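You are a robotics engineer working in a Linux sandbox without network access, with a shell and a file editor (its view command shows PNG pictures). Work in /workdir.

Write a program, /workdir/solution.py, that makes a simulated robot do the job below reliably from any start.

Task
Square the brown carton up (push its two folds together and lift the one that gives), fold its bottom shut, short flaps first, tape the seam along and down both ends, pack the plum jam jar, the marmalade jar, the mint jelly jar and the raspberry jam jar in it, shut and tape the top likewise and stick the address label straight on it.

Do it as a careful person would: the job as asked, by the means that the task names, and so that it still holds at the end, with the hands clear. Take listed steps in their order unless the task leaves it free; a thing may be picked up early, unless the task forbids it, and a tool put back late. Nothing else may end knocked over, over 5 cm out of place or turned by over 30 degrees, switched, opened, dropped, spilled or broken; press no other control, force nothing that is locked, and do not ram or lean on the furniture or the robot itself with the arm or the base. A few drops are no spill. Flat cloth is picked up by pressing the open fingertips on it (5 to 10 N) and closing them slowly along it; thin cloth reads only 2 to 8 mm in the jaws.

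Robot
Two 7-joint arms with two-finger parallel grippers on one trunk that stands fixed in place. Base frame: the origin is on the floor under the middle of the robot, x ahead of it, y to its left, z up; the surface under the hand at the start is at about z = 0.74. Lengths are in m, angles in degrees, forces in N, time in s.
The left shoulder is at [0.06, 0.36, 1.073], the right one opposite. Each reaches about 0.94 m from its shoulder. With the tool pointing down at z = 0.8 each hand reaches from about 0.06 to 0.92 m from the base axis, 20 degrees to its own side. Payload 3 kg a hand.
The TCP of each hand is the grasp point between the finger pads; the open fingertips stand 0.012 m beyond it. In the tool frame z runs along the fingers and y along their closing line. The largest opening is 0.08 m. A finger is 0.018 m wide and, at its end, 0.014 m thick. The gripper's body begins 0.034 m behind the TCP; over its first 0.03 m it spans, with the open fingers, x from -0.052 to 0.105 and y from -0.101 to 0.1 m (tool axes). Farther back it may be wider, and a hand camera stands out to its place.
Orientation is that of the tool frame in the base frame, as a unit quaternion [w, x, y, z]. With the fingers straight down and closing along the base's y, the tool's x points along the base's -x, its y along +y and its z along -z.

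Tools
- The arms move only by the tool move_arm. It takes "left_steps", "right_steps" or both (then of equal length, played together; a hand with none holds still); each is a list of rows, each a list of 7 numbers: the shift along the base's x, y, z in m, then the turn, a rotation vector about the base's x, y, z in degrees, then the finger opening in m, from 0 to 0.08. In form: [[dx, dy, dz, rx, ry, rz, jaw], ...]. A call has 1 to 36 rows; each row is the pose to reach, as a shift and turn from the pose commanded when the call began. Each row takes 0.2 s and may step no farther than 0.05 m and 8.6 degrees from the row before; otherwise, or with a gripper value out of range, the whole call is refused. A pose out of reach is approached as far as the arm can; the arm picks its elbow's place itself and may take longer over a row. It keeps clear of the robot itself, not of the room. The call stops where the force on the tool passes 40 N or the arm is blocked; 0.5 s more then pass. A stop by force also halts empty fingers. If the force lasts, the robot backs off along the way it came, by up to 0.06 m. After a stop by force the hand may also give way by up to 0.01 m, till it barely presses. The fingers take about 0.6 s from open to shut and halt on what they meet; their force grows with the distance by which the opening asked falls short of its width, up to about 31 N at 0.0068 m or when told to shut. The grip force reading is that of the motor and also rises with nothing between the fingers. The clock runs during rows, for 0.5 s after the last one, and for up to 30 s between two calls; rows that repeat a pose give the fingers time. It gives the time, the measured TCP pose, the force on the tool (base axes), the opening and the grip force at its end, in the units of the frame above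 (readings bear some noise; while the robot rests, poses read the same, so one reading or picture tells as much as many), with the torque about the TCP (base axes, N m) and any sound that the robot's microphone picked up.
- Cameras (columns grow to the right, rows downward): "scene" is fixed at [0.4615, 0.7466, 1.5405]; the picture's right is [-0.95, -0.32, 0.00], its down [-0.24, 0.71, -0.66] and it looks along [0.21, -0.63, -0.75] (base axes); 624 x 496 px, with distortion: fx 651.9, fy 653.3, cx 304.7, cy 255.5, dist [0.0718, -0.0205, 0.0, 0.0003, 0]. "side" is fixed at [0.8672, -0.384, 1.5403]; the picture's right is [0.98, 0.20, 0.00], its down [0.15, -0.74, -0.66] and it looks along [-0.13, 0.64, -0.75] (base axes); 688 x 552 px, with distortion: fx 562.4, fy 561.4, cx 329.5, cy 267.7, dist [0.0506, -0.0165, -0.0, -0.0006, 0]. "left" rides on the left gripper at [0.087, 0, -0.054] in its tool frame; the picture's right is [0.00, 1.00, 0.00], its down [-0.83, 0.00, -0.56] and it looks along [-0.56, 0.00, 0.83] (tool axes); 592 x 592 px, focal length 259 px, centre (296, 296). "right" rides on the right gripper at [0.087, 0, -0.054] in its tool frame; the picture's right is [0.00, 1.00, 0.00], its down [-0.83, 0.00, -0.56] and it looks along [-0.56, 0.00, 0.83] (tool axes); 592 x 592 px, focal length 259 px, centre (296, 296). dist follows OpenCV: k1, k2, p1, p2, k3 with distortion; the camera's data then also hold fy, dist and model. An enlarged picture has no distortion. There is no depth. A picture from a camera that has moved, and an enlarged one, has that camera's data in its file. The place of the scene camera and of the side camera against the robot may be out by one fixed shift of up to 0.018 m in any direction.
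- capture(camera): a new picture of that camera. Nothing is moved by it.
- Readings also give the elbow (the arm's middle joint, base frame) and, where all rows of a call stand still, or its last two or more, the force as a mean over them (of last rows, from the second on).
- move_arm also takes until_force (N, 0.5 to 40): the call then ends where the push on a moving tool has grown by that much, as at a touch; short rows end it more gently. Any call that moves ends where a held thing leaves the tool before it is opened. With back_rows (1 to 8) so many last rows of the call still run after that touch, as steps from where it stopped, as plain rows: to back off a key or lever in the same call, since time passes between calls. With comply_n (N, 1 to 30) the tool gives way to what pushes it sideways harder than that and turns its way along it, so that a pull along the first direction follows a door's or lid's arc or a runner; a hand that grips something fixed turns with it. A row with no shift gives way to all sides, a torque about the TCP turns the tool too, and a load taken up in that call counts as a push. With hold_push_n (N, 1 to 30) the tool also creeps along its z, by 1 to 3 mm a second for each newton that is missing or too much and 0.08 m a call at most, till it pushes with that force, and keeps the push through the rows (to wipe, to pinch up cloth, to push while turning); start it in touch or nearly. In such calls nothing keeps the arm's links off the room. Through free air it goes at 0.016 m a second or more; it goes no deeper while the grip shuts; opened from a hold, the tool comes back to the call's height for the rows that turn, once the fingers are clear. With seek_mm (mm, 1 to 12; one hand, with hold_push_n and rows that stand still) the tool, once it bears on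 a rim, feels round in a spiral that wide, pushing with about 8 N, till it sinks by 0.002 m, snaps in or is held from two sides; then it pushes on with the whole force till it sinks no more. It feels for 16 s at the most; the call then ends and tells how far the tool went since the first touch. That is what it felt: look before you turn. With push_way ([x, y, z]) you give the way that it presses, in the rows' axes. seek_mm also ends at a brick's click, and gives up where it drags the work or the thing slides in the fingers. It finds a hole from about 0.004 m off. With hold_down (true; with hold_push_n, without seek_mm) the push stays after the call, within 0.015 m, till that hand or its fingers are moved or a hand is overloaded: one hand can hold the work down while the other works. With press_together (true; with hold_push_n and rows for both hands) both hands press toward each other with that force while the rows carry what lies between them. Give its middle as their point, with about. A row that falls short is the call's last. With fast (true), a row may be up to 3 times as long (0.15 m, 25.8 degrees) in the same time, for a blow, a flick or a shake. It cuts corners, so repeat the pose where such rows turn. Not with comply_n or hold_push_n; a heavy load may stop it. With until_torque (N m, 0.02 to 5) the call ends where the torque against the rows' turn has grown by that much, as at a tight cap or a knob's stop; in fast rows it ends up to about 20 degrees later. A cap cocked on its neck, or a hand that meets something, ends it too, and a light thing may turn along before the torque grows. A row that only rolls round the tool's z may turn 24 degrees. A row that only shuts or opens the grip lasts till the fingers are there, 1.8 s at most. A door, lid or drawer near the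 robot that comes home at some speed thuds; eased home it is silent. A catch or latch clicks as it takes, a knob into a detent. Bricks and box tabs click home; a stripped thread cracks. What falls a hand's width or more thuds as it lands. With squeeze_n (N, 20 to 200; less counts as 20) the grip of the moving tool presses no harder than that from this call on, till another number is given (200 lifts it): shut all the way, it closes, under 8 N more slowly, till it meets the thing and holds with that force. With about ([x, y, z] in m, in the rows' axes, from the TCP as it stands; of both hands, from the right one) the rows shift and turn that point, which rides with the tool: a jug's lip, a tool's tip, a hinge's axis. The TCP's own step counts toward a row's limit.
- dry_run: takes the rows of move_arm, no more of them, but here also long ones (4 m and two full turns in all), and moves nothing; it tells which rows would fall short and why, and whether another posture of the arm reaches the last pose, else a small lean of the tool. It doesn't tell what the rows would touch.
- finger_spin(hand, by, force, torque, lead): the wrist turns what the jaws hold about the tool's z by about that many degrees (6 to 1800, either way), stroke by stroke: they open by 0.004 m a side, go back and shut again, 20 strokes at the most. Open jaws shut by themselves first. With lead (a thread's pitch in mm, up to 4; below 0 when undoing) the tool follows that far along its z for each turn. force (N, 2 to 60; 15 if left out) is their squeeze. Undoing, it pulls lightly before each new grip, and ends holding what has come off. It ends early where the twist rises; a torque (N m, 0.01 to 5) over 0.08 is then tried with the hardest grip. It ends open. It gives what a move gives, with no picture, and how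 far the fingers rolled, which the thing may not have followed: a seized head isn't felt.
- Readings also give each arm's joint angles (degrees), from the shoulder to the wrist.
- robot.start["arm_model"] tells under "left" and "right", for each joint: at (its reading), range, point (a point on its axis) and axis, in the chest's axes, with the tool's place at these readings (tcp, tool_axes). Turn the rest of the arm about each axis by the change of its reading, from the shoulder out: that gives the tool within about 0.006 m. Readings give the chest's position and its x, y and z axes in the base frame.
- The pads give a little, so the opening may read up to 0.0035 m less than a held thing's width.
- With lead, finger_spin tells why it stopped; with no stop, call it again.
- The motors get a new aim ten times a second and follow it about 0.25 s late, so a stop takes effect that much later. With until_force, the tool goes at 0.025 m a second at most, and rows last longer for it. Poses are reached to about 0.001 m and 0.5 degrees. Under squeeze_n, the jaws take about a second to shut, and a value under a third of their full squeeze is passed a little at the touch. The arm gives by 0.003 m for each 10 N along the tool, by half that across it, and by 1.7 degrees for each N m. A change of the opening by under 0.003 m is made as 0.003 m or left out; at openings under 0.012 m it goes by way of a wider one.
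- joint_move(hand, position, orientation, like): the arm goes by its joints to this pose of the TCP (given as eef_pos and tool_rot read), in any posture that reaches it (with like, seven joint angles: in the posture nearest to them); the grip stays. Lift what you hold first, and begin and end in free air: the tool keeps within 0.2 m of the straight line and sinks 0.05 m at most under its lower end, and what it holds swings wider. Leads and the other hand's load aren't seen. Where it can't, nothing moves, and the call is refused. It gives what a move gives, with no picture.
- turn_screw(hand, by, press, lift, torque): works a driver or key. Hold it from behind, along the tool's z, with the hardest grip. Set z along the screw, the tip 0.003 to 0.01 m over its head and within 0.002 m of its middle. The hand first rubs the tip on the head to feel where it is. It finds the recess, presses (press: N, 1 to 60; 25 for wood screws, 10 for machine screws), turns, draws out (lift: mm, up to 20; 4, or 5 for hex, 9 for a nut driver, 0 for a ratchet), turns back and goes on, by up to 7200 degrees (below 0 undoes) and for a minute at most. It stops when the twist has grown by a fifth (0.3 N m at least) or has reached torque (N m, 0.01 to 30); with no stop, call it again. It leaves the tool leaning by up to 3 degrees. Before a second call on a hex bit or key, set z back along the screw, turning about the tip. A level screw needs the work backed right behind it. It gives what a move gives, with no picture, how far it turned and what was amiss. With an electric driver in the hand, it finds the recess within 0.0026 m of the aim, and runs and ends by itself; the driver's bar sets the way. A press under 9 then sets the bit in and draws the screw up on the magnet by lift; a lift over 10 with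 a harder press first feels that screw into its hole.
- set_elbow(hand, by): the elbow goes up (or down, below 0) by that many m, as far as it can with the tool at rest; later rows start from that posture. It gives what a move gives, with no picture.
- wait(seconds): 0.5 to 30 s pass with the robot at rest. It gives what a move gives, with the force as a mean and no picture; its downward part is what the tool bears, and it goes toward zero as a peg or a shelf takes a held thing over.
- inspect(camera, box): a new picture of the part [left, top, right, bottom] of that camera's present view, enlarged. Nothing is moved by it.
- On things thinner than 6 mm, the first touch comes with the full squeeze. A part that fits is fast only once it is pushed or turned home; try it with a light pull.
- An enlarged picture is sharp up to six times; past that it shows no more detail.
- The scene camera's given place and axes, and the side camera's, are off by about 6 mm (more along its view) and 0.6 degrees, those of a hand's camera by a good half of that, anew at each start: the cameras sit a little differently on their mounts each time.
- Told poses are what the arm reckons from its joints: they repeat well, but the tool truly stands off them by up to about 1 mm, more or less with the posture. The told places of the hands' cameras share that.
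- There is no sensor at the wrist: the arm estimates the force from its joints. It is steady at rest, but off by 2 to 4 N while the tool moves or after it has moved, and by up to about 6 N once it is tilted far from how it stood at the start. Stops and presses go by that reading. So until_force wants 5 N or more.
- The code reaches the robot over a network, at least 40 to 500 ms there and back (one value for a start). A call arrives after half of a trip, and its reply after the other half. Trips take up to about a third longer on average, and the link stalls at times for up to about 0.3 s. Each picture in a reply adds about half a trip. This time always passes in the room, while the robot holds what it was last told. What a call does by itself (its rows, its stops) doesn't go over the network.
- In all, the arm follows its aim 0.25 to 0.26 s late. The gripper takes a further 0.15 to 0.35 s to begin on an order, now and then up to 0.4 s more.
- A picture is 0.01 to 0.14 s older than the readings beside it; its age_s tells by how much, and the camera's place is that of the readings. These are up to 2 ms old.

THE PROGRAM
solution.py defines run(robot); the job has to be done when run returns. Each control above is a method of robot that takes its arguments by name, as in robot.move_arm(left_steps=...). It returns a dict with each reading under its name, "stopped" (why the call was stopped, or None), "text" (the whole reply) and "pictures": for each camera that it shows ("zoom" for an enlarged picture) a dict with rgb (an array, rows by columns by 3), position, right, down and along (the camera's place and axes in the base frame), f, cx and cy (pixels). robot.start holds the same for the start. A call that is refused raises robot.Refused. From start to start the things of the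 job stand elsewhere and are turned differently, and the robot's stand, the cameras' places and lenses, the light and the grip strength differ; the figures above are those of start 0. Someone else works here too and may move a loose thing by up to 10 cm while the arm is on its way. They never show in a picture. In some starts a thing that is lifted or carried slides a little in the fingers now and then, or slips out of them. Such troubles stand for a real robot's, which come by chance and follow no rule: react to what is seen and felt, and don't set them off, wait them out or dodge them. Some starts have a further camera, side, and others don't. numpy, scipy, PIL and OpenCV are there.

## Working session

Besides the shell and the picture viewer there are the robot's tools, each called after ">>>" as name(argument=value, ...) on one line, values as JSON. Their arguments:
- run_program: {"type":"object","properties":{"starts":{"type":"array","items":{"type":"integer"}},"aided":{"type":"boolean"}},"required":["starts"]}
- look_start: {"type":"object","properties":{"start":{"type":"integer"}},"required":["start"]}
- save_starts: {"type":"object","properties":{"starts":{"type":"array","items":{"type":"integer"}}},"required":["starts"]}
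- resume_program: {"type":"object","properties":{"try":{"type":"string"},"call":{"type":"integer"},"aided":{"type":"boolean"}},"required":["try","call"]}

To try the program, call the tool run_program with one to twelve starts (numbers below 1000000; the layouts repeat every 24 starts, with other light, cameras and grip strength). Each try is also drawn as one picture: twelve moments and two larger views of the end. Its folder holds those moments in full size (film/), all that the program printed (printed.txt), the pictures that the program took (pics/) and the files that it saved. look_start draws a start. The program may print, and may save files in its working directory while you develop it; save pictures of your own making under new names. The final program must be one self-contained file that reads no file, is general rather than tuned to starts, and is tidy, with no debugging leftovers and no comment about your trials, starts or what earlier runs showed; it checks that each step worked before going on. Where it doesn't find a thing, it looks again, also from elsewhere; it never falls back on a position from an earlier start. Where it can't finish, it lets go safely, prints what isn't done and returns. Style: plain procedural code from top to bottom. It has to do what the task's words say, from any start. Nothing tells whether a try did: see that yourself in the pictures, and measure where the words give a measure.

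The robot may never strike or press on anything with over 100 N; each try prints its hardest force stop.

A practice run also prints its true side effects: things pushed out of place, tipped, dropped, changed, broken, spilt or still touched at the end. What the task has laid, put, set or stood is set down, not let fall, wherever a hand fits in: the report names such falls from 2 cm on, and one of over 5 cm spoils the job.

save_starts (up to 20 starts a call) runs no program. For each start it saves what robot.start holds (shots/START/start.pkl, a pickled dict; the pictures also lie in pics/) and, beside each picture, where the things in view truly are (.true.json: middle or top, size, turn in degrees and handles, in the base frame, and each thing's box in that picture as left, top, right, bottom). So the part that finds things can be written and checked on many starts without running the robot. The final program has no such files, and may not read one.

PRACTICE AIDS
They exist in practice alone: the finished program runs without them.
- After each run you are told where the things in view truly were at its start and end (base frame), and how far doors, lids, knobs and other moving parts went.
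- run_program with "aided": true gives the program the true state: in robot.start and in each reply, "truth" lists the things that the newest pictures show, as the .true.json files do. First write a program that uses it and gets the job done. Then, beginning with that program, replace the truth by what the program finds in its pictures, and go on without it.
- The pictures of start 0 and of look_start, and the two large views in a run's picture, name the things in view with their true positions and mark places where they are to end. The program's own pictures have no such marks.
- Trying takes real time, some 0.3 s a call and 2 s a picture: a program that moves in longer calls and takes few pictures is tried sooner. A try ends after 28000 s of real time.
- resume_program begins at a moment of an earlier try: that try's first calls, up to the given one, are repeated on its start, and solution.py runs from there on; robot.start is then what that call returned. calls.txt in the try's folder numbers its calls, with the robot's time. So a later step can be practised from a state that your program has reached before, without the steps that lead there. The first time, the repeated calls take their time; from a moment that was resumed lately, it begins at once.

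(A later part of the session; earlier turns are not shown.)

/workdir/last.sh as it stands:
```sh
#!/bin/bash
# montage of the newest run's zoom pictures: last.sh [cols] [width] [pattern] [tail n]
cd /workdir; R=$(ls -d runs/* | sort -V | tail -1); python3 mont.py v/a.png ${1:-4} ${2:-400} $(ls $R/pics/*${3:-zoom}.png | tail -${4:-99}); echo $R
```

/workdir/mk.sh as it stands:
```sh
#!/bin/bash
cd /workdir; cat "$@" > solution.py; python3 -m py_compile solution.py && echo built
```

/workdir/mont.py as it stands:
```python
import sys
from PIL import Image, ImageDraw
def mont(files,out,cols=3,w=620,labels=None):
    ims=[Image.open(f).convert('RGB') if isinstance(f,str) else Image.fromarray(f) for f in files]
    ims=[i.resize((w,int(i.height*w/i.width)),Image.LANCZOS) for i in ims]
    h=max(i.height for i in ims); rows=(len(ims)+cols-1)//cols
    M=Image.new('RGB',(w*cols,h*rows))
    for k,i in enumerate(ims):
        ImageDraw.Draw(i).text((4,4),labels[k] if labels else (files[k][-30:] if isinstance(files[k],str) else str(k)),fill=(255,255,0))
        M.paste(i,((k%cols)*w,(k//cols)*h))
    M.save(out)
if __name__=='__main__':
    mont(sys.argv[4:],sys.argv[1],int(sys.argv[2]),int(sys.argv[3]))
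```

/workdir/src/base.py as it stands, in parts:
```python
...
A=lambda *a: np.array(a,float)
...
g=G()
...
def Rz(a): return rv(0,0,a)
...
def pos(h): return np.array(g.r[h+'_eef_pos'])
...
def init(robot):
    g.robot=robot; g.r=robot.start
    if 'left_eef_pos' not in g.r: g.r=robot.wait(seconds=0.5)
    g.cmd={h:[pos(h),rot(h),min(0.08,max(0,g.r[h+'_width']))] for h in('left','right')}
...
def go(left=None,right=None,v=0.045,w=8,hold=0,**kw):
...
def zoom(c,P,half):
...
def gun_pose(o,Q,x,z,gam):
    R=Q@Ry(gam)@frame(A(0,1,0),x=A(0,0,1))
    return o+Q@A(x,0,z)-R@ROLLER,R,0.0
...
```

>>> resume_program(try="runs/040_start17", call=270, aided=true)

```text
start 17: the program ran to its end; ended at 572 s after 36 calls; force stops 1, the hardest at 89 N; side effects: none; picture: runs/041_start17/film.png
truly, at the start (base frame, m): brown carton middle [0.74, 0.12, 0.742], turned -90.0 degrees; plum jam jar middle [0.615, 0.32, 0.773], turned -100.0 degrees; brown carton inside top [0.698, 0.12, 0.813], turned -90.0 degrees; marmalade jar middle [0.615, 0.405, 0.773], turned -88.0 degrees; mint jelly jar middle [0.7, 0.32, 0.773], turned -76.0 degrees; raspberry jam jar middle [0.7, 0.405, 0.773], turned -64.0 degrees; address label middle [0.808, 0.37, 0.815], turned -90.0 degrees; brown carton back bottom flap middle [0.656, -0.02, 0.751], turned to 0.0 degrees (shut 90.0, open 0.0); brown carton right bottom flap middle [0.66, -0.05, 0.744], turned to -0.0 degrees (shut 90.0, open 0.0); brown carton back wall middle [0.74, -0.02, 0.751], turned to 178.0 degrees (shut 90.0, open 0.0); brown carton front bottom flap middle [0.656, 0.12, 0.742], turned to 0.0 degrees (shut 90.0, open 0.0); brown carton back top flap middle [0.824, -0.02, 0.751], turned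 to 0.0 degrees (shut 90.0, open 0.0); brown carton left bottom flap middle [0.66, 0.15, 0.748], turned to 0.0 degrees (shut 90.0, open 0.0); brown carton left wall middle [0.74, 0.15, 0.748], turned to 2.0 degrees (shut 90.0, open 0.0); brown carton front top flap middle [0.824, 0.12, 0.742], turned to 0.0 degrees (shut 90.0, open 0.0); brown carton left top flap middle [0.82, 0.15, 0.748], turned to 0.0 degrees (shut 90.0, open 0.0)
truly, at the end (base frame, m): brown carton middle [0.662, 0.111, 0.79], turned -9.0 degrees; address label middle [0.808, 0.37, 0.815], turned -90.0 degrees; brown carton front top flap middle [0.657, 0.076, 0.838], turned to 90.3 degrees (shut 90.0, open 0.0); brown carton front bottom flap middle [0.657, 0.076, 0.742], turned to 90.0 degrees (shut 90.0, open 0.0); brown carton left top flap middle [0.589, 0.051, 0.834], turned to 90.0 degrees (shut 90.0, open 0.0); brown carton left wall middle [0.554, 0.055, 0.79], turned to 87.6 degrees (shut 90.0, open 0.0); brown carton right top flap middle [0.719, 0.028, 0.834], turned to 90.0 degrees (shut 90.0, open 0.0); brown carton back top flap middle [0.652, 0.003, 0.838], turned to 90.3 degrees (shut 90.0, open 0.0); brown carton right wall middle [0.755, 0.024, 0.79], turned to 87.6 degrees (shut 90.0, open 0.0); brown carton back bottom flap middle [0.652, 0.003, 0.742], turned to 90.0 degrees (shut 90.0, open 0.0); brown carton back wall middle [0.646, -0.032, 0.79], turned to 92.4 degrees (shut 90.0, open 0.0); red tape gun middle [0.735, -0.29, 0.769], turned 10.0 degrees; label feeder middle [0.841, 0.37, 0.777], turned -90.0 degrees; drying rod middle [0.8, -0.557, 0.756], turned -90.0 degrees; drying rod middle [0.8, -0.599, 0.756], turned -90.0 degrees; rod rest middle [0.8, -0.62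, 0.746], turned -90.0 degrees
truly, parts that move: brown carton back bottom flap turns from 90 (shut) to 0 (open) degrees: 0 at the start, 0 to 90.2 on the way, 90 at the end; brown carton right bottom flap turns from 90 (shut) to 0 (open) degrees: -0 at the start, -0 to 89.9 on the way, 89.7 at the end; brown carton back wall turns from 90 (shut) to 0 (open) degrees: 178 at the start, 92.4 to 178 on the way, 92.4 at the end; brown carton front bottom flap turns from 90 (shut) to 0 (open) degrees: 0 at the start, 0 to 90.2 on the way, 90 at the end; brown carton back top flap turns from 90 (shut) to 0 (open) degrees: 0 at the start, -51.1 to 90.3 on the way, 90.3 at the end; brown carton left bottom flap turns from 90 (shut) to 0 (open) degrees: 0 at the start, 0 to 89.9 on the way, 89.7 at the end; brown carton left wall turns from 90 (shut) to 0 (open) degrees: 2 at the start, 2 to 87.6 on the way, 87.6 at the end; brown carton front top flap turns from 90 (shut) to 0 (open) degrees: 0 at the start, -51.9 to 90.3 on the way, 90.3 at the end
 50.7, -104.8]
straddle t=510.5 |l [0.59  0.049 0.854] e[1. 0. 7.] F[-1.9, 0.1, 18.3] w0.029 |r [ 0.592 -0.213  1.038] e[-0.  0.  0.] F[0.0, 0.7, 0.3] w0.060
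gun t=520.1 |l [0.59  0.049 0.854] e[1. 0. 6.] F[-2.1, 0.0, 18.7] w0.029 |r [ 0.696 -0.312  1.018] e[-1. -0. -1.] F[-0.3, 0.1, -4.7] w0.022
   q [61.4, 34.6, -18.6, 121.0, 76.2, -11.1, -39.6] [11.3, 44.7, 7.1, 71.5, 98.1, 64.2, 60.5]
wall t=529.1 |l [0.59  0.049 0.854] e[1. 0. 7.] F[-2.5, -0.2, 16.8] w0.029 |r [0.783 0.013 0.965] e[ 1. -2.  0.] F[5.0, 0.4, -4.7] w0.022
   # heard: rip
up t=530.9 |l [0.59  0.049 0.854] e[1. 0. 7.] F[-2.6, 0.1, 16.7] w0.029 |r [0.783 0.013 1.02 ] e[ 2. -2.  0.] F[4.0, -1.1, -5.4] w0.022
   # heard: rip, snap, rip
mid t=534.1 |l [0.59  0.049 0.854] e[1. 0. 7.] F[-1.8, 0.1, 16.2] w0.029 |r [0.676 0.033 1.037] e[-0. -0.  4.] F[0.3, -0.5, 2.6] w0.022
   # heard: rip, snap, rip
side t=540.7 |l [0.653 0.093 0.855] e[0. 0. 4.] F[-2.4, 0.4, 10.2] w0.060 |r [0.676 0.034 1.036] e[-1.  0.  4.] F[-1.6, 1.7, 3.3] w0.022
   q [37.9, 37.7, -24.3, 103.5, 66.8, 58.7, -127.1] [9.4, 29.8, 13.6, 104.5, 108.7, 63.5, 40.5]
down t=547.8 |l [0.654 0.094 0.855] e[1. 1. 4.] F[-1.4, 0.0, 10.4] w0.060 |r [0.403 0.08  0.898] e[-3. -1. -3.] F[-2.9, -0.8, -3.7] w0.022
   # heard: rip, snap, rip
-43 t=549.4 |l [0.654 0.094 0.855] e[2. 0. 4.] F[3.1, -1.1, 8.0] w0.060 |r [0.432 0.077 0.924] e[-5.  1. -2.] F[-9.7, 2.1, -1.5] w0.022
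-39 t=550.6 |l [0.655 0.094 0.855] e[3. 1. 4.] F[5.3, -1.5, 6.7] w0.060 |r [0.442 0.075 0.932] e[-6.  1. -1.] F[-11.5, 0.9, -0.3] w0.022
-35 t=551.8 |l [0.655 0.094 0.855] e[3. 1. 4.] F[5.1, 0.1, 7.6] w0.060 |r [0.454 0.073 0.938] e[-5.  2. -0.] F[-10.0, 3.7, 1.9] w0.022
away t=554.4 |l [0.655 0.094 0.855] e[3. 1. 4.] F[4.1, 0.4, 8.0] w0.060 |r [0.422 0.078 1.066] e[-1. -0. -1.] F[-0.3, 0.8, -4.7] w0.022
   # heard: snap
put t=564.5 |l [0.655 0.245 1.055] e[ 0.  0. -0.] F[1.5, 0.9, 0.2] w0.060 |r [ 0.697 -0.313  0.769] e[-1. -1. -0.] F[-1.2, -0.3, -2.6] w0.022
      C[0.662, 0.111, 0.79] y-9.0 t90 btf=90 bw=92 fbf=90 ftf=90 ltf=90 lw=88 rtf=90 
   T red tape gun {'centre': [0.735, -0.29, 0.769], 'size': [0.307, 0.125, 0.058], 'yaw': 10.0, 'tilt': 0, 'foot_top_z': [0.74, 0.798], 'handles': [[0.645, -0.322, 0.769]]}
   q [-14.4, 43.8, 15.9, 117.5, 105.6, 71.3, -113.2] [8.4, 21.4, -4.6, 105.0, 2.1, 53.5, -7.0]
zoom 782 is not a number from 0 to 592
   T address label {'centre': [0.808, 0.37, 0.815], 'size': [0.06, 0.1, 0.0], 'yaw': -90.0, 'tilt': 0, 'foot_top_z': [0.814, 0.816]}
```

```bash
cd /workdir && ./last.sh 3 530 zoom 5; head -8 $(ls -d runs/* | sort -V | tail -1)/printed.txt | cut -c1-200
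```

```text
runs/041_start17
   q [102.7, 27.8, -68.3, 132.7, 52.8, 8.5, -16.7] [-37.0, -0.4, 44.2, 128.8, 49.5, 50.7, -104.8]
straddle t=510.5 |l [0.59  0.049 0.854] e[1. 0. 7.] F[-1.9, 0.1, 18.3] w0.029 |r [ 0.592 -0.213  1.038] e[-0.  0.  0.] F[0.0, 0.7, 0.3] w0.060
gun t=520.1 |l [0.59  0.049 0.854] e[1. 0. 6.] F[-2.1, 0.0, 18.7] w0.029 |r [ 0.696 -0.312  1.018] e[-1. -0. -1.] F[-0.3, 0.1, -4.7] w0.022
   q [61.4, 34.6, -18.6, 121.0, 76.2, -11.1, -39.6] [11.3, 44.7, 7.1, 71.5, 98.1, 64.2, 60.5]
wall t=529.1 |l [0.59  0.049 0.854] e[1. 0. 7.] F[-2.5, -0.2, 16.8] w0.029 |r [0.783 0.013 0.965] e[ 1. -2.  0.] F[5.0, 0.4, -4.7] w0.022
   # heard: rip
up t=530.9 |l [0.59  0.049 0.854] e[1. 0. 7.] F[-2.6, 0.1, 16.7] w0.029 |r [0.783 0.013 1.02 ] e[ 2. -2.  0.] F[4.0, -1.1, -5.4] w0.022
   # heard: rip, snap, rip
```

View /workdir/v/a.png

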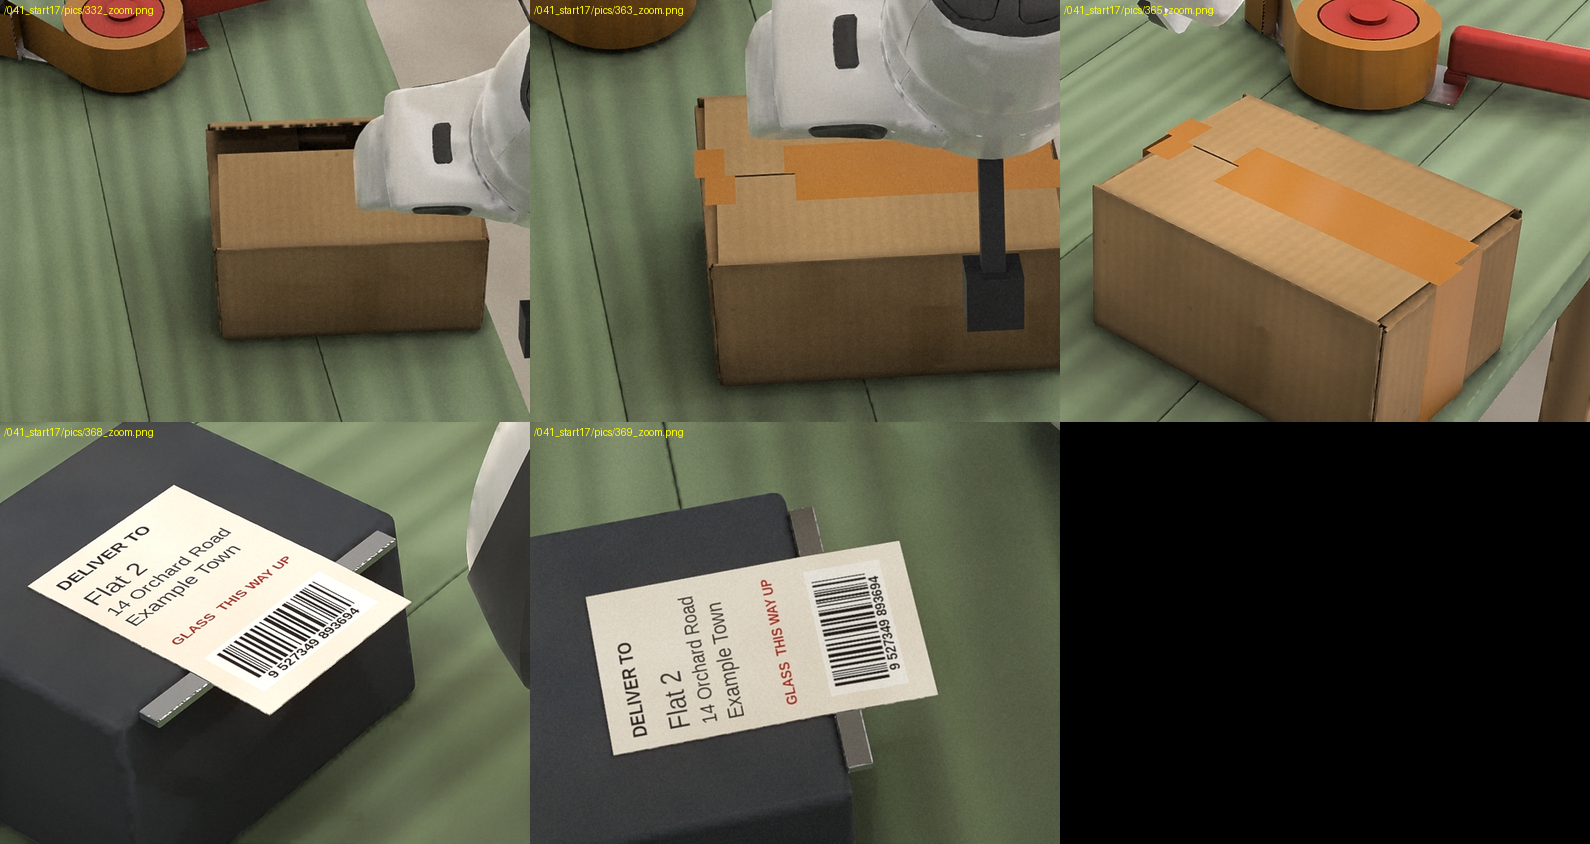

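```bash
cd /workdir && sed -n 271,310p runs/041_start17/calls.txt | tr '\n' ';'; cat > src/e1.py <<'E'
def run(robot):
    init(robot); g.cmd['right'][2]=0
    Q=Rz(-10); o=A(0.640,0.040,0.838)+Q@A(0.003,0,0)
    P=lambda x,z,gam=0: gun_pose(o,Q,x,z,gam)
    for x,z in [(0.1+0.007*np.cos(a),0.0085*np.sin(a)) for a in np.radians([30,60,90])]+[(0.09,0.0085),(0.08,0.0085),(0.07,0.0085),(0.06,0.0085),(0.04,0.0085)]:
        r=go(right=P(x,z),v=0.012); print(round(x,3),round(z,4),((pos('right')-g.cmd['right'][0])*1000).round(1),g.r['right_force'],[l for l in r['text'].split('\n') if 'heard' in l]); zoom('side',o+A(0.09,0,0.01),0.06)
E
./mk.sh src/base.py src/e1.py
```

```text
271 506.6 s joint_move;272 507.6 s move_arm;273 510.5 s move_arm;274 513.6 s joint_move;275 515.2 s move_arm;276 517.2 s move_arm;277 518.4 s move_arm;278 520.1 s move_arm;279 525.7 s move_arm;280 527.3 s move_arm;281 529.1 s move_arm;282 530.9 s move_arm;283 534.1 s move_arm;284 535.1 s move_arm;285 538.9 s move_arm;286 540.7 s move_arm;287 545.1 s move_arm;288 547.8 s move_arm;289 549.4 s move_arm;290 550.6 s move_arm;291 551.8 s move_arm;292 554.4 s move_arm;293 556.4 s move_arm;294 563.1 s move_arm;295 564.5 s move_arm;296 566.4 s move_arm;297 568.0 s move_arm;298 568.1 s capture;299 568.2 s inspect;300 568.4 s capture;301 568.5 s inspect;302 571.1 s joint_move;303 571.2 s capture;304 571.4 s inspect;305 571.6 s inspect;built
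```

```bash
cd /workdir; ls; ls runs | tail -5; cat src/base.py; echo ------; cat src/e1.py
```

```text
__pycache__
kin.py
last.sh
mk.sh
mont.py
pics
runs
shots
solution.py
src
start0
tools.py
v
037_start17
038_start17
039_start17
040_start17
041_start17
import numpy as np, json, cv2
from PIL import Image
from scipy.spatial.transform import Rotation as Rot
np.set_printoptions(precision=4,suppress=True,linewidth=160)
A=lambda *a: np.array(a,float)
class G: pass
g=G()
DOWN=np.diag([-1.,1.,-1.])
def rv(x,y,z): return Rot.from_rotvec([x,y,z],degrees=True).as_matrix()
def Rx(a): return rv(a,0,0)
def Ry(a): return rv(0,a,0)
def Rz(a): return rv(0,0,a)
def unit(v): v=np.asarray(v,float); return v/np.linalg.norm(v)
def frame(z,x=None,y=None):
    z=unit(z)
    if x is not None:
        x=unit(np.asarray(x,float)-z*np.dot(x,z)); y=np.cross(z,x)
    else:
        y=unit(np.asarray(y,float)-z*np.dot(y,z)); x=np.cross(y,z)
    return np.c_[x,y,z]
def q2R(q): return Rot.from_quat([q[1],q[2],q[3],q[0]]).as_matrix()
def R2q(R):
    q=Rot.from_matrix(R).as_quat(); return [float(q[3]),float(q[0]),float(q[1]),float(q[2])]
def pos(h): return np.array(g.r[h+'_eef_pos'])
def rot(h): return q2R(g.r[h+'_tool_rot'])
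def force(h): return np.array(g.r[h+'_force'])
def init(robot):
    g.robot=robot; g.r=robot.start
    if 'left_eef_pos' not in g.r: g.r=robot.wait(seconds=0.5)
    g.cmd={h:[pos(h),rot(h),min(0.08,max(0,g.r[h+'_width']))] for h in('left','right')}
def take(r):
    if 'left_eef_pos' in r: g.r=r
    return r
def sync(h): g.cmd[h][0]=pos(h); g.cmd[h][1]=rot(h)
def line(a,b,n):
    w=Rot.from_matrix(b[1]@a[1].T).as_rotvec()
    return [(a[0]+(b[0]-a[0])*k/n,Rot.from_rotvec(w*k/n).as_matrix()@a[1],b[2]) for k in range(1,n+1)]
def nrows(a,b,v,w):
    return max(1,int(np.ceil(max(np.linalg.norm(b[0]-a[0])/v,np.degrees(Rot.from_matrix(b[1]@a[1].T).magnitude())/w)-1e-9)))
def play(paths,**kw):
    n=len(next(iter(paths.values())))
    for i in range(0,n,36):
        args={}
        for h,p in paths.items():
            c=g.cmd[h]
            args[h+'_steps']=[[*map(float,P-c[0]),*map(float,Rot.from_matrix(R@c[1].T).as_rotvec(degrees=True)),float(np.clip(j,0,0.08))] for P,R,j in p[i:i+36]]
        r=take(g.robot.move_arm(**args,**kw))
        for h,p in paths.items(): g.cmd[h]=list(p[min(i+36,n)-1])
        if 'out of reach' in r['text']:
            print('  REACH',[l for l in r['text'].split('\n') if 'out of reach' in l])
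            for h in paths:
                if h+' hand out of reach' in r['text']: sync(h)
        if r['stopped']:
            print('  STOP',r['stopped'][:110])
            for h in g.cmd: sync(h)
            return r
    return r
def fill(h,t,prev=None):
    c=prev or g.cmd[h]
    t=tuple(t)+(None,)*(3-len(t))
    return [c[k] if t[k] is None else (np.asarray(t[k],float) if k<2 else t[k]) for k in range(3)]
def go(left=None,right=None,v=0.045,w=8,hold=0,**kw):
    T={h:(t if isinstance(t,list) else [t]) for h,t in(('left',left),('right',right)) if t is not None}
    paths={h:[] for h in T}; cur={h:g.cmd[h] for h in T}
    for k in range(max(len(t) for t in T.values())):
        nx={h:fill(h,T[h][min(k,len(T[h])-1)],cur[h]) for h in T}
        n=max(nrows(cur[h],nx[h],v,w) for h in T)
        for h in T: paths[h]+=line(cur[h],nx[h],n)
        cur=nx
    for h in T: paths[h]+=[paths[h][-1]]*hold
    return play(paths,**kw)
def mv(h,p=None,R=None,j=None,**kw): return go(**{h:(p,R,j)},**kw)
def jm(h,p,R,like=None):
    kw={} if like is None else {'like':[float(x) for x in like]}
    r=take(g.robot.joint_move(hand=h,position=[float(x) for x in p],orientation=R2q(R),**kw)); sync(h); return r
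def st(tag=''):
    r=g.r
    for h in('left','right'):
        print(tag,h[0],f"t={r['time_s']}",pos(h),'err',((pos(h)-g.cmd[h][0])*1000).round(1),round(np.degrees(Rot.from_matrix(rot(h)@g.cmd[h][1].T).magnitude()),1),'F',r[h+'_force'],'T',r[h+'_torque'],'w',r[h+'_width'],r[h+'_finger_force'],'q',r[h+'_joint angles'])
    for l in r['text'].split('\n'):
        if not l.startswith(('time_s','left_','right_','chest','left joints','right joints')): print('   #',l)
def cap(c):
    r=g.robot.capture(camera=c); g.truth={t['name']:t for t in r.get('truth') or []}; return r['pictures'][c]
def project(pic,P):
    d=np.asarray(P,float)-pic['position']
    x,y,z=d@pic['right'],d@pic['down'],d@pic['along']
    x,y=x/z,y/z
    if 'dist' in pic:
        k1,k2,p1,p2,k3=pic['dist']; r2=x*x+y*y; s=1+k1*r2+k2*r2*r2+k3*r2**3
        x,y=x*s+2*p1*x*y+p2*(r2+2*x*x),y*s+p1*(r2+2*y*y)+2*p2*x*y
    return np.stack([pic['f']*x+pic['cx'],pic.get('fy',pic['f'])*y+pic['cy']],-1)
def zoom(c,P,half):
    pic=g.pics[c] if c in('scene','side') and c in getattr(g,'pics',{}) else cap(c)
    if c in('scene','side'):
        g.pics=getattr(g,'pics',{}); g.pics[c]=pic
    u=project(pic,P); h=half*pic['f']/np.dot(np.asarray(P)-pic['position'],pic['along'])
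    H,W=pic['rgb'].shape[:2]
    b=[int(max(0,u[0]-h)),int(max(0,u[1]-h*H/W)),int(min(W,u[0]+h)),int(min(H,u[1]+h*H/W))]
    try: r=g.robot.inspect(camera=c,box=b)
    except Exception as e: print('zoom',e); return None
    g.truth={t['name']:t for t in r.get('truth') or []}
    return r['pictures']['zoom']
def view_pose(target,cam,up=(0,0,1)):
    al=unit(np.asarray(target)-np.asarray(cam)); rt=unit(np.cross(al,up)); dn=np.cross(al,rt)
    R=np.c_[rt,dn,al]@np.array([[0,1,0],[-0.827,0,-0.562],[-0.562,0,0.827]])
    R=Rot.from_matrix(R).as_matrix()
    return np.asarray(cam)-R@A(0.087,0,-0.054),R
def tr(*keys):
    for n,t in g.truth.items():
        if any(k in n for k in keys):
            print('   T',n,{k:v for k,v in t.items() if k not in('name','box','moves','shut_open')})
def brief(tag=''):
    r=g.r; s=f"{tag} t={r['time_s']}"
    for h in('left','right'):
        s+=f" |{h[0]} {pos(h).round(3)} e{((pos(h)-g.cmd[h][0])*1000).round(0)} F{r[h+'_force']} w{r[h+'_width']:.3f}"
    print(s)
    for l in r['text'].split('\n'):
        if not l.startswith(('time_s','left_','right_','chest','left joints','right joints','stop','left hand out','right hand out')): print('   #',l)
def ctr(all_=None):
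    T=g.truth; s=''
    if 'brown carton' in T: t=T['brown carton']; s+=f"C{t['centre']} y{t['yaw']} t{t['tilt']} "
    for n,t in sorted(T.items()):
        if 'now' in t: s+=''.join(w[0] for w in n.split()[2:])+f"={t['now']:.0f} "
    print('     ',s)
def see(P=(0.7,0.05,0.82),half=0.26,cam='side'):
    zoom(cam,A(*P),half); ctr()
def T_(n): return g.truth.get('brown carton '+n)
def look(*cams):
    T={}
    for c in cams or ('side',): cap(c); T.update(g.truth)
    g.truth=T
def standing():
    """centre, yaw of the standing carton from the truth of the front wall"""
    t=g.truth['brown carton']; i=g.truth.get('brown carton inside')
    y=np.radians(t['yaw']); f=A(*t['centre'])
    n=A(-np.sin(y),np.cos(y),0)
    if i is not None and np.dot(A(*i['top'])-f,n)<0: n=-n
    c=f+0.0715*n; yaw=(t['yaw']+90)%180-90
    return c,yaw
def boxframe(end='bottom'):
    """origin at the middle of the long hinges' plane, x along the seam (away from robot)"""
    look('side','scene'); c,yaw=standing()
    return A(c[0],c[1],c[2]+0.048),Rz(yaw)
def short_flap(o,Q,s,top=112):
    R=Q@Rz(-90)@DOWN
    def tip(phi,dz=-0.0025):
        a=np.radians(phi)
        if phi<=90: u,z=0.072*np.sin(a)-0.0015*np.cos(a),0.072*np.cos(a)+0.003*np.sin(a)
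        else: u,z=0.058*np.sin(a)+0.014,0.058*np.cos(a)+0.003
        return o+Q@A(s*(0.1-u),-0.015,z-0.004+dz+0.012),R,0.0
    go(left=tip(0,0.04)); go(left=tip(0),v=0.01,hold=1)
    go(left=[tip(f) for f in np.linspace(0,top,23)[1:]],hold=1); g.robot.wait(seconds=6); brief()
    go(left=[tip(f) for f in np.linspace(top,60,8)[1:]]+[tip(60,0.08)])
def long_pose(o,Q,s,phi,tilt=38,r=0.05,gap=0.0):
    R=Q@Rx(-s*tilt)@Rz(-s*90)@DOWN; a=np.radians(phi)
    w=A(0,-s*np.sin(a),np.cos(a)); n=A(0,s*np.cos(a),np.sin(a))
    c=A(0,s*0.07,0)+(0.003+gap)*n
    if phi>-tilt: tip=o+Q@(c+r*w)
    else: tip=o+Q@(c+0.072*w)+R[:,2]*(0.072-r)
    tip=tip+Q@n*max(0,np.dot(R[:,0],-Q@n))*0.018
    return tip-R@A(-0.009,0,0.012),R,0.06
def splay_pose(o,Q,s,phi,r=0.055,tilt=20,up=0):
    R=Q@Rx(-s*tilt)@Rz(-s*90)@DOWN; a=np.radians(phi)
    tip=o+Q@A(0,s*(0.0685+r*np.sin(a)),r*np.cos(a)+up)
    return tip-R@A(0.009,0,0.012),R,0.06
def splay(o,Q,top=90,t=6):
    def both(L,**k): return dict(left=[splay_pose(o,Q,1,a,**k) for a in L],right=[splay_pose(o,Q,-1,a,**k) for a in L])
    go(**both([-17],up=0.08)); go(**both([-17]))
    go(**both(np.linspace(-17,top,17)[1:])); g.robot.wait(seconds=t)
    go(**both(np.linspace(top,30,8)[1:])); go(left=(pos('left')+A(0,0.02,0.1),),right=(pos('right')+A(0,-0.02,0.1),))
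PARK={'left':A(0.5,0.35,1.1),'right':A(0.55,-0.3,1.1)}
def close_flaps():
    go(right=(PARK['right'],))
    for s in(1,-1):
        o,Q=boxframe(); ctr(); short_flap(o,Q,s)
    o,Q=boxframe(); ctr()
    R=Q@Rx(-10)@Rz(-90)@DOWN
    mv('left',o+Q@A(0,0.03,0.08),R,j=0.08,hold=2); mv('left',o+Q@A(0,0.03,0.007),v=0.015,hold=2)
    p=long_pose(o,Q,-1,-55,gap=0.012); go(right=[(p[0]+A(0,-0.03,0.06),p[1],p[2]),p])
    go(right=[long_pose(o,Q,-1,f) for f in range(-50,61,5)],hold=1); brief()
    mv('left',pos('left')+A(0,0.03,0.1)); go(right=[long_pose(o,Q,-1,f) for f in range(65,91,5)]+[long_pose(o,Q,-1,90,gap=-0.006)],hold=1); brief()
    p=long_pose(o,Q,1,-55,gap=0.012); go(left=[(p[0]+A(0,0.03,0.09),p[1],p[2]),p])
    go(left=[long_pose(o,Q,1,f) for f in range(-50,91,5)]+[long_pose(o,Q,1,90,gap=-0.004)],hold=1); g.robot.wait(seconds=8); brief(); look(); ctr()
    go(left=[long_pose(o,Q,1,f) for f in range(85,39,-5)]+[(o+A(-0.05,0.25,0.2),)],right=[long_pose(o,Q,-1,f) for f in range(85,39,-5)]+[(o+A(-0.05,-0.25,0.2),)])
ROLLER=A(-0.1865,-0.034,0)
def low(R,n=(0,0,1)):
    """offset from the TCP to the fingertip edge that leads against a surface with outward normal n"""
    return R@A(-0.009*np.sign(np.round(np.dot(R[:,0],n),3)),0,0.012)
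def gun_pose(o,Q,x,z,gam):
    R=Q@Ry(gam)@frame(A(0,1,0),x=A(0,0,1))
    return o+Q@A(x,0,z)-R@ROLLER,R,0.0
def pick_gun(c,yaw):
    Gq=Rz(yaw); p=A(c[0],c[1],0.769)+Gq@A(-0.045,-0.0165,0)
    go(right=[(p+A(0,0,0.15),Gq@DOWN,0.06),(p,)]); mv('right',j=0,hold=3); mv('right',p+A(0,0,0.25)); return p,Gq@DOWN
def tape_truth():
    for n,t in g.truth.items():
        if 'tape' in n and 'gun' not in n: print('  T',n,{k:v for k,v in t.items() if k not in('name','box')})
def put_gun(p,R):
    go(right=[(A(0.55,-0.22,1.15),),(p+A(0,0,0.2),R),(p+A(0,0,0.02),)]); mv('right',p,v=0.01,hold=1); brief('put')
    mv('right',j=0.06,hold=3); mv('right',p+A(0,0,0.2))
def squeeze_pose(c,Q,s,beta,gap,lean=45,gx=-0.035,gz=0.016,tilt=78):
    B=Q@Ry(beta); R=B@Ry(lean-90)@Rx(-s*tilt)@Rz(s*90)@DOWN
    return c+B@A(gx,s*(0.073+gap),gz)-R@A(0.009,0,0.012),R,0.04
def tip_over(c,Q,end):
    both=lambda L: dict(left=[squeeze_pose(c_,Q_,1,b,gp) for c_,Q_,b,gp in L],right=[squeeze_pose(c_,Q_,-1,b,gp) for c_,Q_,b,gp in L])
    for h,s_,like in(('left',1,[5,30,0,112,90,80,0]),('right',-1,[10,30,5,120,115,65,-5])): jm(h,*squeeze_pose(c+A(0,0,0.13),Q,s_,30,0.05)[:2],like)
    brief(); print(g.r['left_joint angles'],g.r['right_joint angles'])
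    go(**both([(c,Q,0,0.02)])); brief();print(g.r['left_joint angles'],g.r['right_joint angles'])
    go(**both([(c,Q,0,-0.005)]),v=0.01,hold=2); brief(); see()
    L=[]
    for b in np.linspace(0,90,19):
        u=b/90; a=np.radians(b); m=c*(1-u)+end*u
        L.append((A(m[0],m[1],0.74+0.103*np.sin(a)+0.119*np.cos(a)+0.004),Q,b,-0.005))
    go(**both(L[:10])); brief(); see()
    go(**both(L[10:]+[(L[-1][0]-A(0,0,0.005),Q,90,-0.005)]),hold=1); brief(); see();print(g.r['left_joint angles'],g.r['right_joint angles'])
    go(**both([(L[-1][0],Q,90,0.02),(L[-1][0]+A(-0.03,0,0.15),Q,40,0.04)])); see()
def qs(): print('   q',g.r['left_joint angles'],g.r['right_joint angles'])
def stand_up(c,Q,end):
    """c: centre of the walls, carton on its far short end, mouth toward the robot"""
    def P(c,b,r=0.0,j=0.0):
        B=Q@Ry(b); return c+B@A(-0.107-r,-0.0715,0.0),B@frame(A(1,0,0),x=A(0,0,1)),j
    p=P(c+A(0,0,0.2),0,0.07); jm('right',p[0],p[1],[68,36,-11,131,-112,79,-10]); qs()
    go(right=[P(c+A(0,0,0.03),0,0.07,0.03),P(c,0,0.04,0.03),P(c,0,0,0.03)]); brief(); qs(); see()
    go(right=P(c,0),hold=3); brief()
    L=[]
    for b in np.linspace(0,90,19):
        u=b/90; a=np.radians(b); m=c*(1-u)+end*u
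        L.append(P(A(m[0],m[1],0.74+0.103*np.cos(a)+0.0495*np.sin(a)),b))
    go(right=L[:10]); brief(); see()
    go(right=L[10:],hold=1); brief(); qs(); see()
    mv('right',j=0.03,hold=2); mv('right',pos('right')+A(0,0,0.1)); see()
def splay_short(o,Q,top=95,t=6):
    def P(s,phi,up=0):
        lean=35 if s<0 else 20*np.clip(phi,0,60)/60
        if s<0 and phi<lean: phi=lean-np.degrees(np.arcsin(min(1,0.072*np.sin(np.radians(lean-phi))/0.055)))
        a=np.radians(phi)
        R=Q@Ry(-lean)@Rz(180 if s>0 else 0)@DOWN
        tip=o+Q@A(s*(0.0985+0.055*np.sin(a)),0,0.055*np.cos(a)-0.004+up)
        return tip-R@A(0.009,0,0.012),R,0.05
    both=lambda L,**k: dict(left=[P(-1,a,**k) for a in L],right=[P(1,a,**k) for a in L])
    p=P(1,-9,0.1); jm('right',p[0],p[1],[20,25,10,100,0,50,-140]); p=P(-1,-9,0.1); go(left=[(p[0]+A(-0.05,0.1,0),p[1]),p]); qs()
    go(**both([-9])); brief()
    go(**both(np.linspace(-9,top,17)[1:])); brief(); qs(); g.robot.wait(seconds=t); see()
    go(**both(np.linspace(top,35,8)[1:])); go(left=(pos('left')+A(0,0.0,0.1),),right=(pos('right')+A(0,0,0.1),))
def pack(o,Q,jar,sx,sy,tilt=12):
    R0=Q@Rz(sy*90)@DOWN; top=A(jar[0],jar[1],0.805)
    go(left=[(top+A(0,0,0.18),R0,0.068),(top,)]); mv('left',j=0,hold=2); mv('left',top+A(0,0,0.18)); brief('held')
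    T=Q@Ry(-sx*tilt)@Q.T; R=T@R0
    edge=A(o[0],o[1],0.7475)+Q@A(sx*(0.046-0.026),sy*0.031,0)
    p=edge+T@Q@A(sx*0.026,0,0.065)
    go(left=[(p+A(0,0,0.17),R),(p+A(0,0,0.02),)]); mv('left',p,v=0.01,hold=1); brief('down'); see(half=0.2)
    mv('left',p+Q@A(sx*0.005,0,0),j=0.07,hold=2); mv('left',p+A(0,0,0.17))
def push_short(h,o,Q,s,top=102):
    def P(phi,out=0,up=0):
        lam=np.interp(phi,[-70,-30,60,102],[18 if s>0 else 0,12 if s>0 else 0,12,14]); a=np.radians(phi)
        R=Q@Ry(-s*lam)@Rz(180 if s>0 else 0)@DOWN
        w=A(-s*np.sin(a),0,np.cos(a)); n=A(s*np.cos(a),0,np.sin(a)); c=A(s*(0.1+out),0,up-0.004)+0.003*n
        tip=o+Q@(c+0.057*w) if phi>lam else o+Q@(c+0.072*w)+R[:,2]*0.015
        return tip-R@A(-0.009,0,0.012),R,0.04
    p=P(-60,0.012,0.1); jm(h,p[0],p[1],[20,25,10,100,0,50,-140] if s>0 else [-30,0,0,140,0,50,-30])
    go(**{h:[P(-60,0.012)]}); brief(); qs()
    go(**{h:[P(f) for f in np.linspace(-60,0,12)]}); brief(); see(half=0.2)
    go(**{h:[P(f) for f in np.linspace(0,top,20)[1:]]}); brief(); g.robot.wait(seconds=8); see(half=0.2)
    go(**{h:[P(f) for f in np.linspace(top,50,8)[1:]]+[P(50,0,0.1)]})
def close_long(o,Q):
    R=Q@Rx(-10)@Rz(-90)@DOWN
    mv('left',o+Q@A(0,0.03,0.1),R,j=0.08,hold=2); mv('left',o+Q@A(0,0.03,0.007),v=0.015,hold=2); brief(); see(half=0.2)
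    p=long_pose(o,Q,-1,-55,gap=0.012); jm('right',p[0]+A(0,-0.03,0.12),p[1],[20,10,5,120,30,50,-50]); go(right=p)
    go(right=[long_pose(o,Q,-1,f) for f in range(-50,61,5)],hold=1); brief()
    mv('left',pos('left')+A(0,0.03,0.1)); go(right=[long_pose(o,Q,-1,f) for f in range(65,91,5)]+[long_pose(o,Q,-1,90,gap=-0.006)],hold=1); brief()
    p=long_pose(o,Q,1,-55,gap=0.012); go(left=[(p[0]+A(0,0.03,0.09),p[1],p[2]),p])
    go(left=[long_pose(o,Q,1,f) for f in range(-50,91,5)]+[long_pose(o,Q,1,90,gap=-0.004)],hold=1); g.robot.wait(seconds=8); brief(); look(); ctr()
    go(left=[long_pose(o,Q,1,f) for f in range(85,39,-5)]+[(o+A(-0.05,0.25,0.2),)],right=[long_pose(o,Q,-1,f) for f in range(85,39,-5)]+[(o+A(-0.05,-0.25,0.2),)])
def tape(o,Q,gunc,gunyaw):
    R=Q@Ry(-35)@DOWN
    def hold(z,j): return o+Q@A(-0.055,0,z)-low(R),R,j
    jm('left',hold(0.13,0)[0]+A(0,0.03,0),R,[20,10,-40,130,60,30,-80]); qs()
    go(left=hold(0.09,0.05)); go(left=[hold(0.045,0.05),hold(0.02,0.035),hold(-0.005,0.03)],v=0.012,hold=2); brief('straddle')
    Gq=Rz(gunyaw); p=A(gunc[0],gunc[1],0.769)+Gq@A(-0.045,-0.0165,0)
    jm('right',p+A(0,0,0.2),Gq@DOWN,[5,30,0,100,0,50,0]); go(right=(p,None,0.06)); mv('right',j=0,hold=3); mv('right',p+A(0,0,0.03),v=0.01); mv('right',p+A(0,0,0.25)); brief('gun')
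    P=lambda x,z,gam=0: gun_pose(o,Q,x,z,gam)
    go(right=[(A(0.6,-0.22,1.15),P(0,0)[1]),P(0.135,0.08)]); qs()
    go(right=P(0.135,-0.06),v=0.03)
    go(right=P(0.107,-0.06),v=0.01,hold=3); brief('wall')
    go(right=P(0.107,-0.005),v=0.01); brief('up')
    go(right=[P(0.1+0.007*np.cos(a),0.0085*np.sin(a)) for a in np.radians([0,30,60,90])]+[P(0.07,0.0085),P(0.0,0.0085)],v=0.012); brief('mid')
    mv('left',pos('left')+A(-0.01,0,0.06))
    q=long_pose(o,Q,1,90,r=0.03,gap=0.04); go(left=[(pos('left')+A(0,0.12,0),),q]); go(left=long_pose(o,Q,1,90,r=0.03,gap=-0.005),v=0.01,hold=1); brief('side'); qs()
    go(right=P(-0.1,0.0085,-55),v=0.015,w=6)
    go(right=[P(-0.1-0.007*np.sin(a),0.0085*np.cos(a),-55) for a in np.radians([30,60,90])]+[P(-0.107,-0.072,-55)],v=0.01); brief('down')
    for gam in(-43,-39,-35):
        r=go(right=P(-0.107,-0.072,gam),w=3,hold=1); brief(gam)
        if 'snap' in r['text']: break
    go(right=[P(-0.15,-0.072,gam),P(-0.16,0.05,-30)],v=0.02); brief('away')
    go(left=[(pos('left')+A(0,0,0.03),),(pos('left')+A(0,0.15,0.2),)])
    put_gun(p,Gq@DOWN)
------
def run(robot):
    init(robot); g.cmd['right'][2]=0
    Q=Rz(-10); o=A(0.640,0.040,0.838)+Q@A(0.003,0,0)
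    P=lambda x,z,gam=0: gun_pose(o,Q,x,z,gam)
    for x,z in [(0.1+0.007*np.cos(a),0.0085*np.sin(a)) for a in np.radians([30,60,90])]+[(0.09,0.0085),(0.08,0.0085),(0.07,0.0085),(0.06,0.0085),(0.04,0.0085)]:
        r=go(right=P(x,z),v=0.012); print(round(x,3),round(z,4),((pos('right')-g.cmd['right'][0])*1000).round(1),g.r['right_force'],[l for l in r['text'].split('\n') if 'heard' in l]); zoom('side',o+A(0.09,0,0.01),0.06)
```

```bash
cd /workdir; cat mk.sh last.sh
```

```text
#!/bin/bash
cd /workdir; cat "$@" > solution.py; python3 -m py_compile solution.py && echo built
#!/bin/bash
# montage of the newest run's zoom pictures: last.sh [cols] [width] [pattern] [tail n]
cd /workdir; R=$(ls -d runs/* | sort -V | tail -1); python3 mont.py v/a.png ${1:-4} ${2:-400} $(ls $R/pics/*${3:-zoom}.png | tail -${4:-99}); echo $R
```

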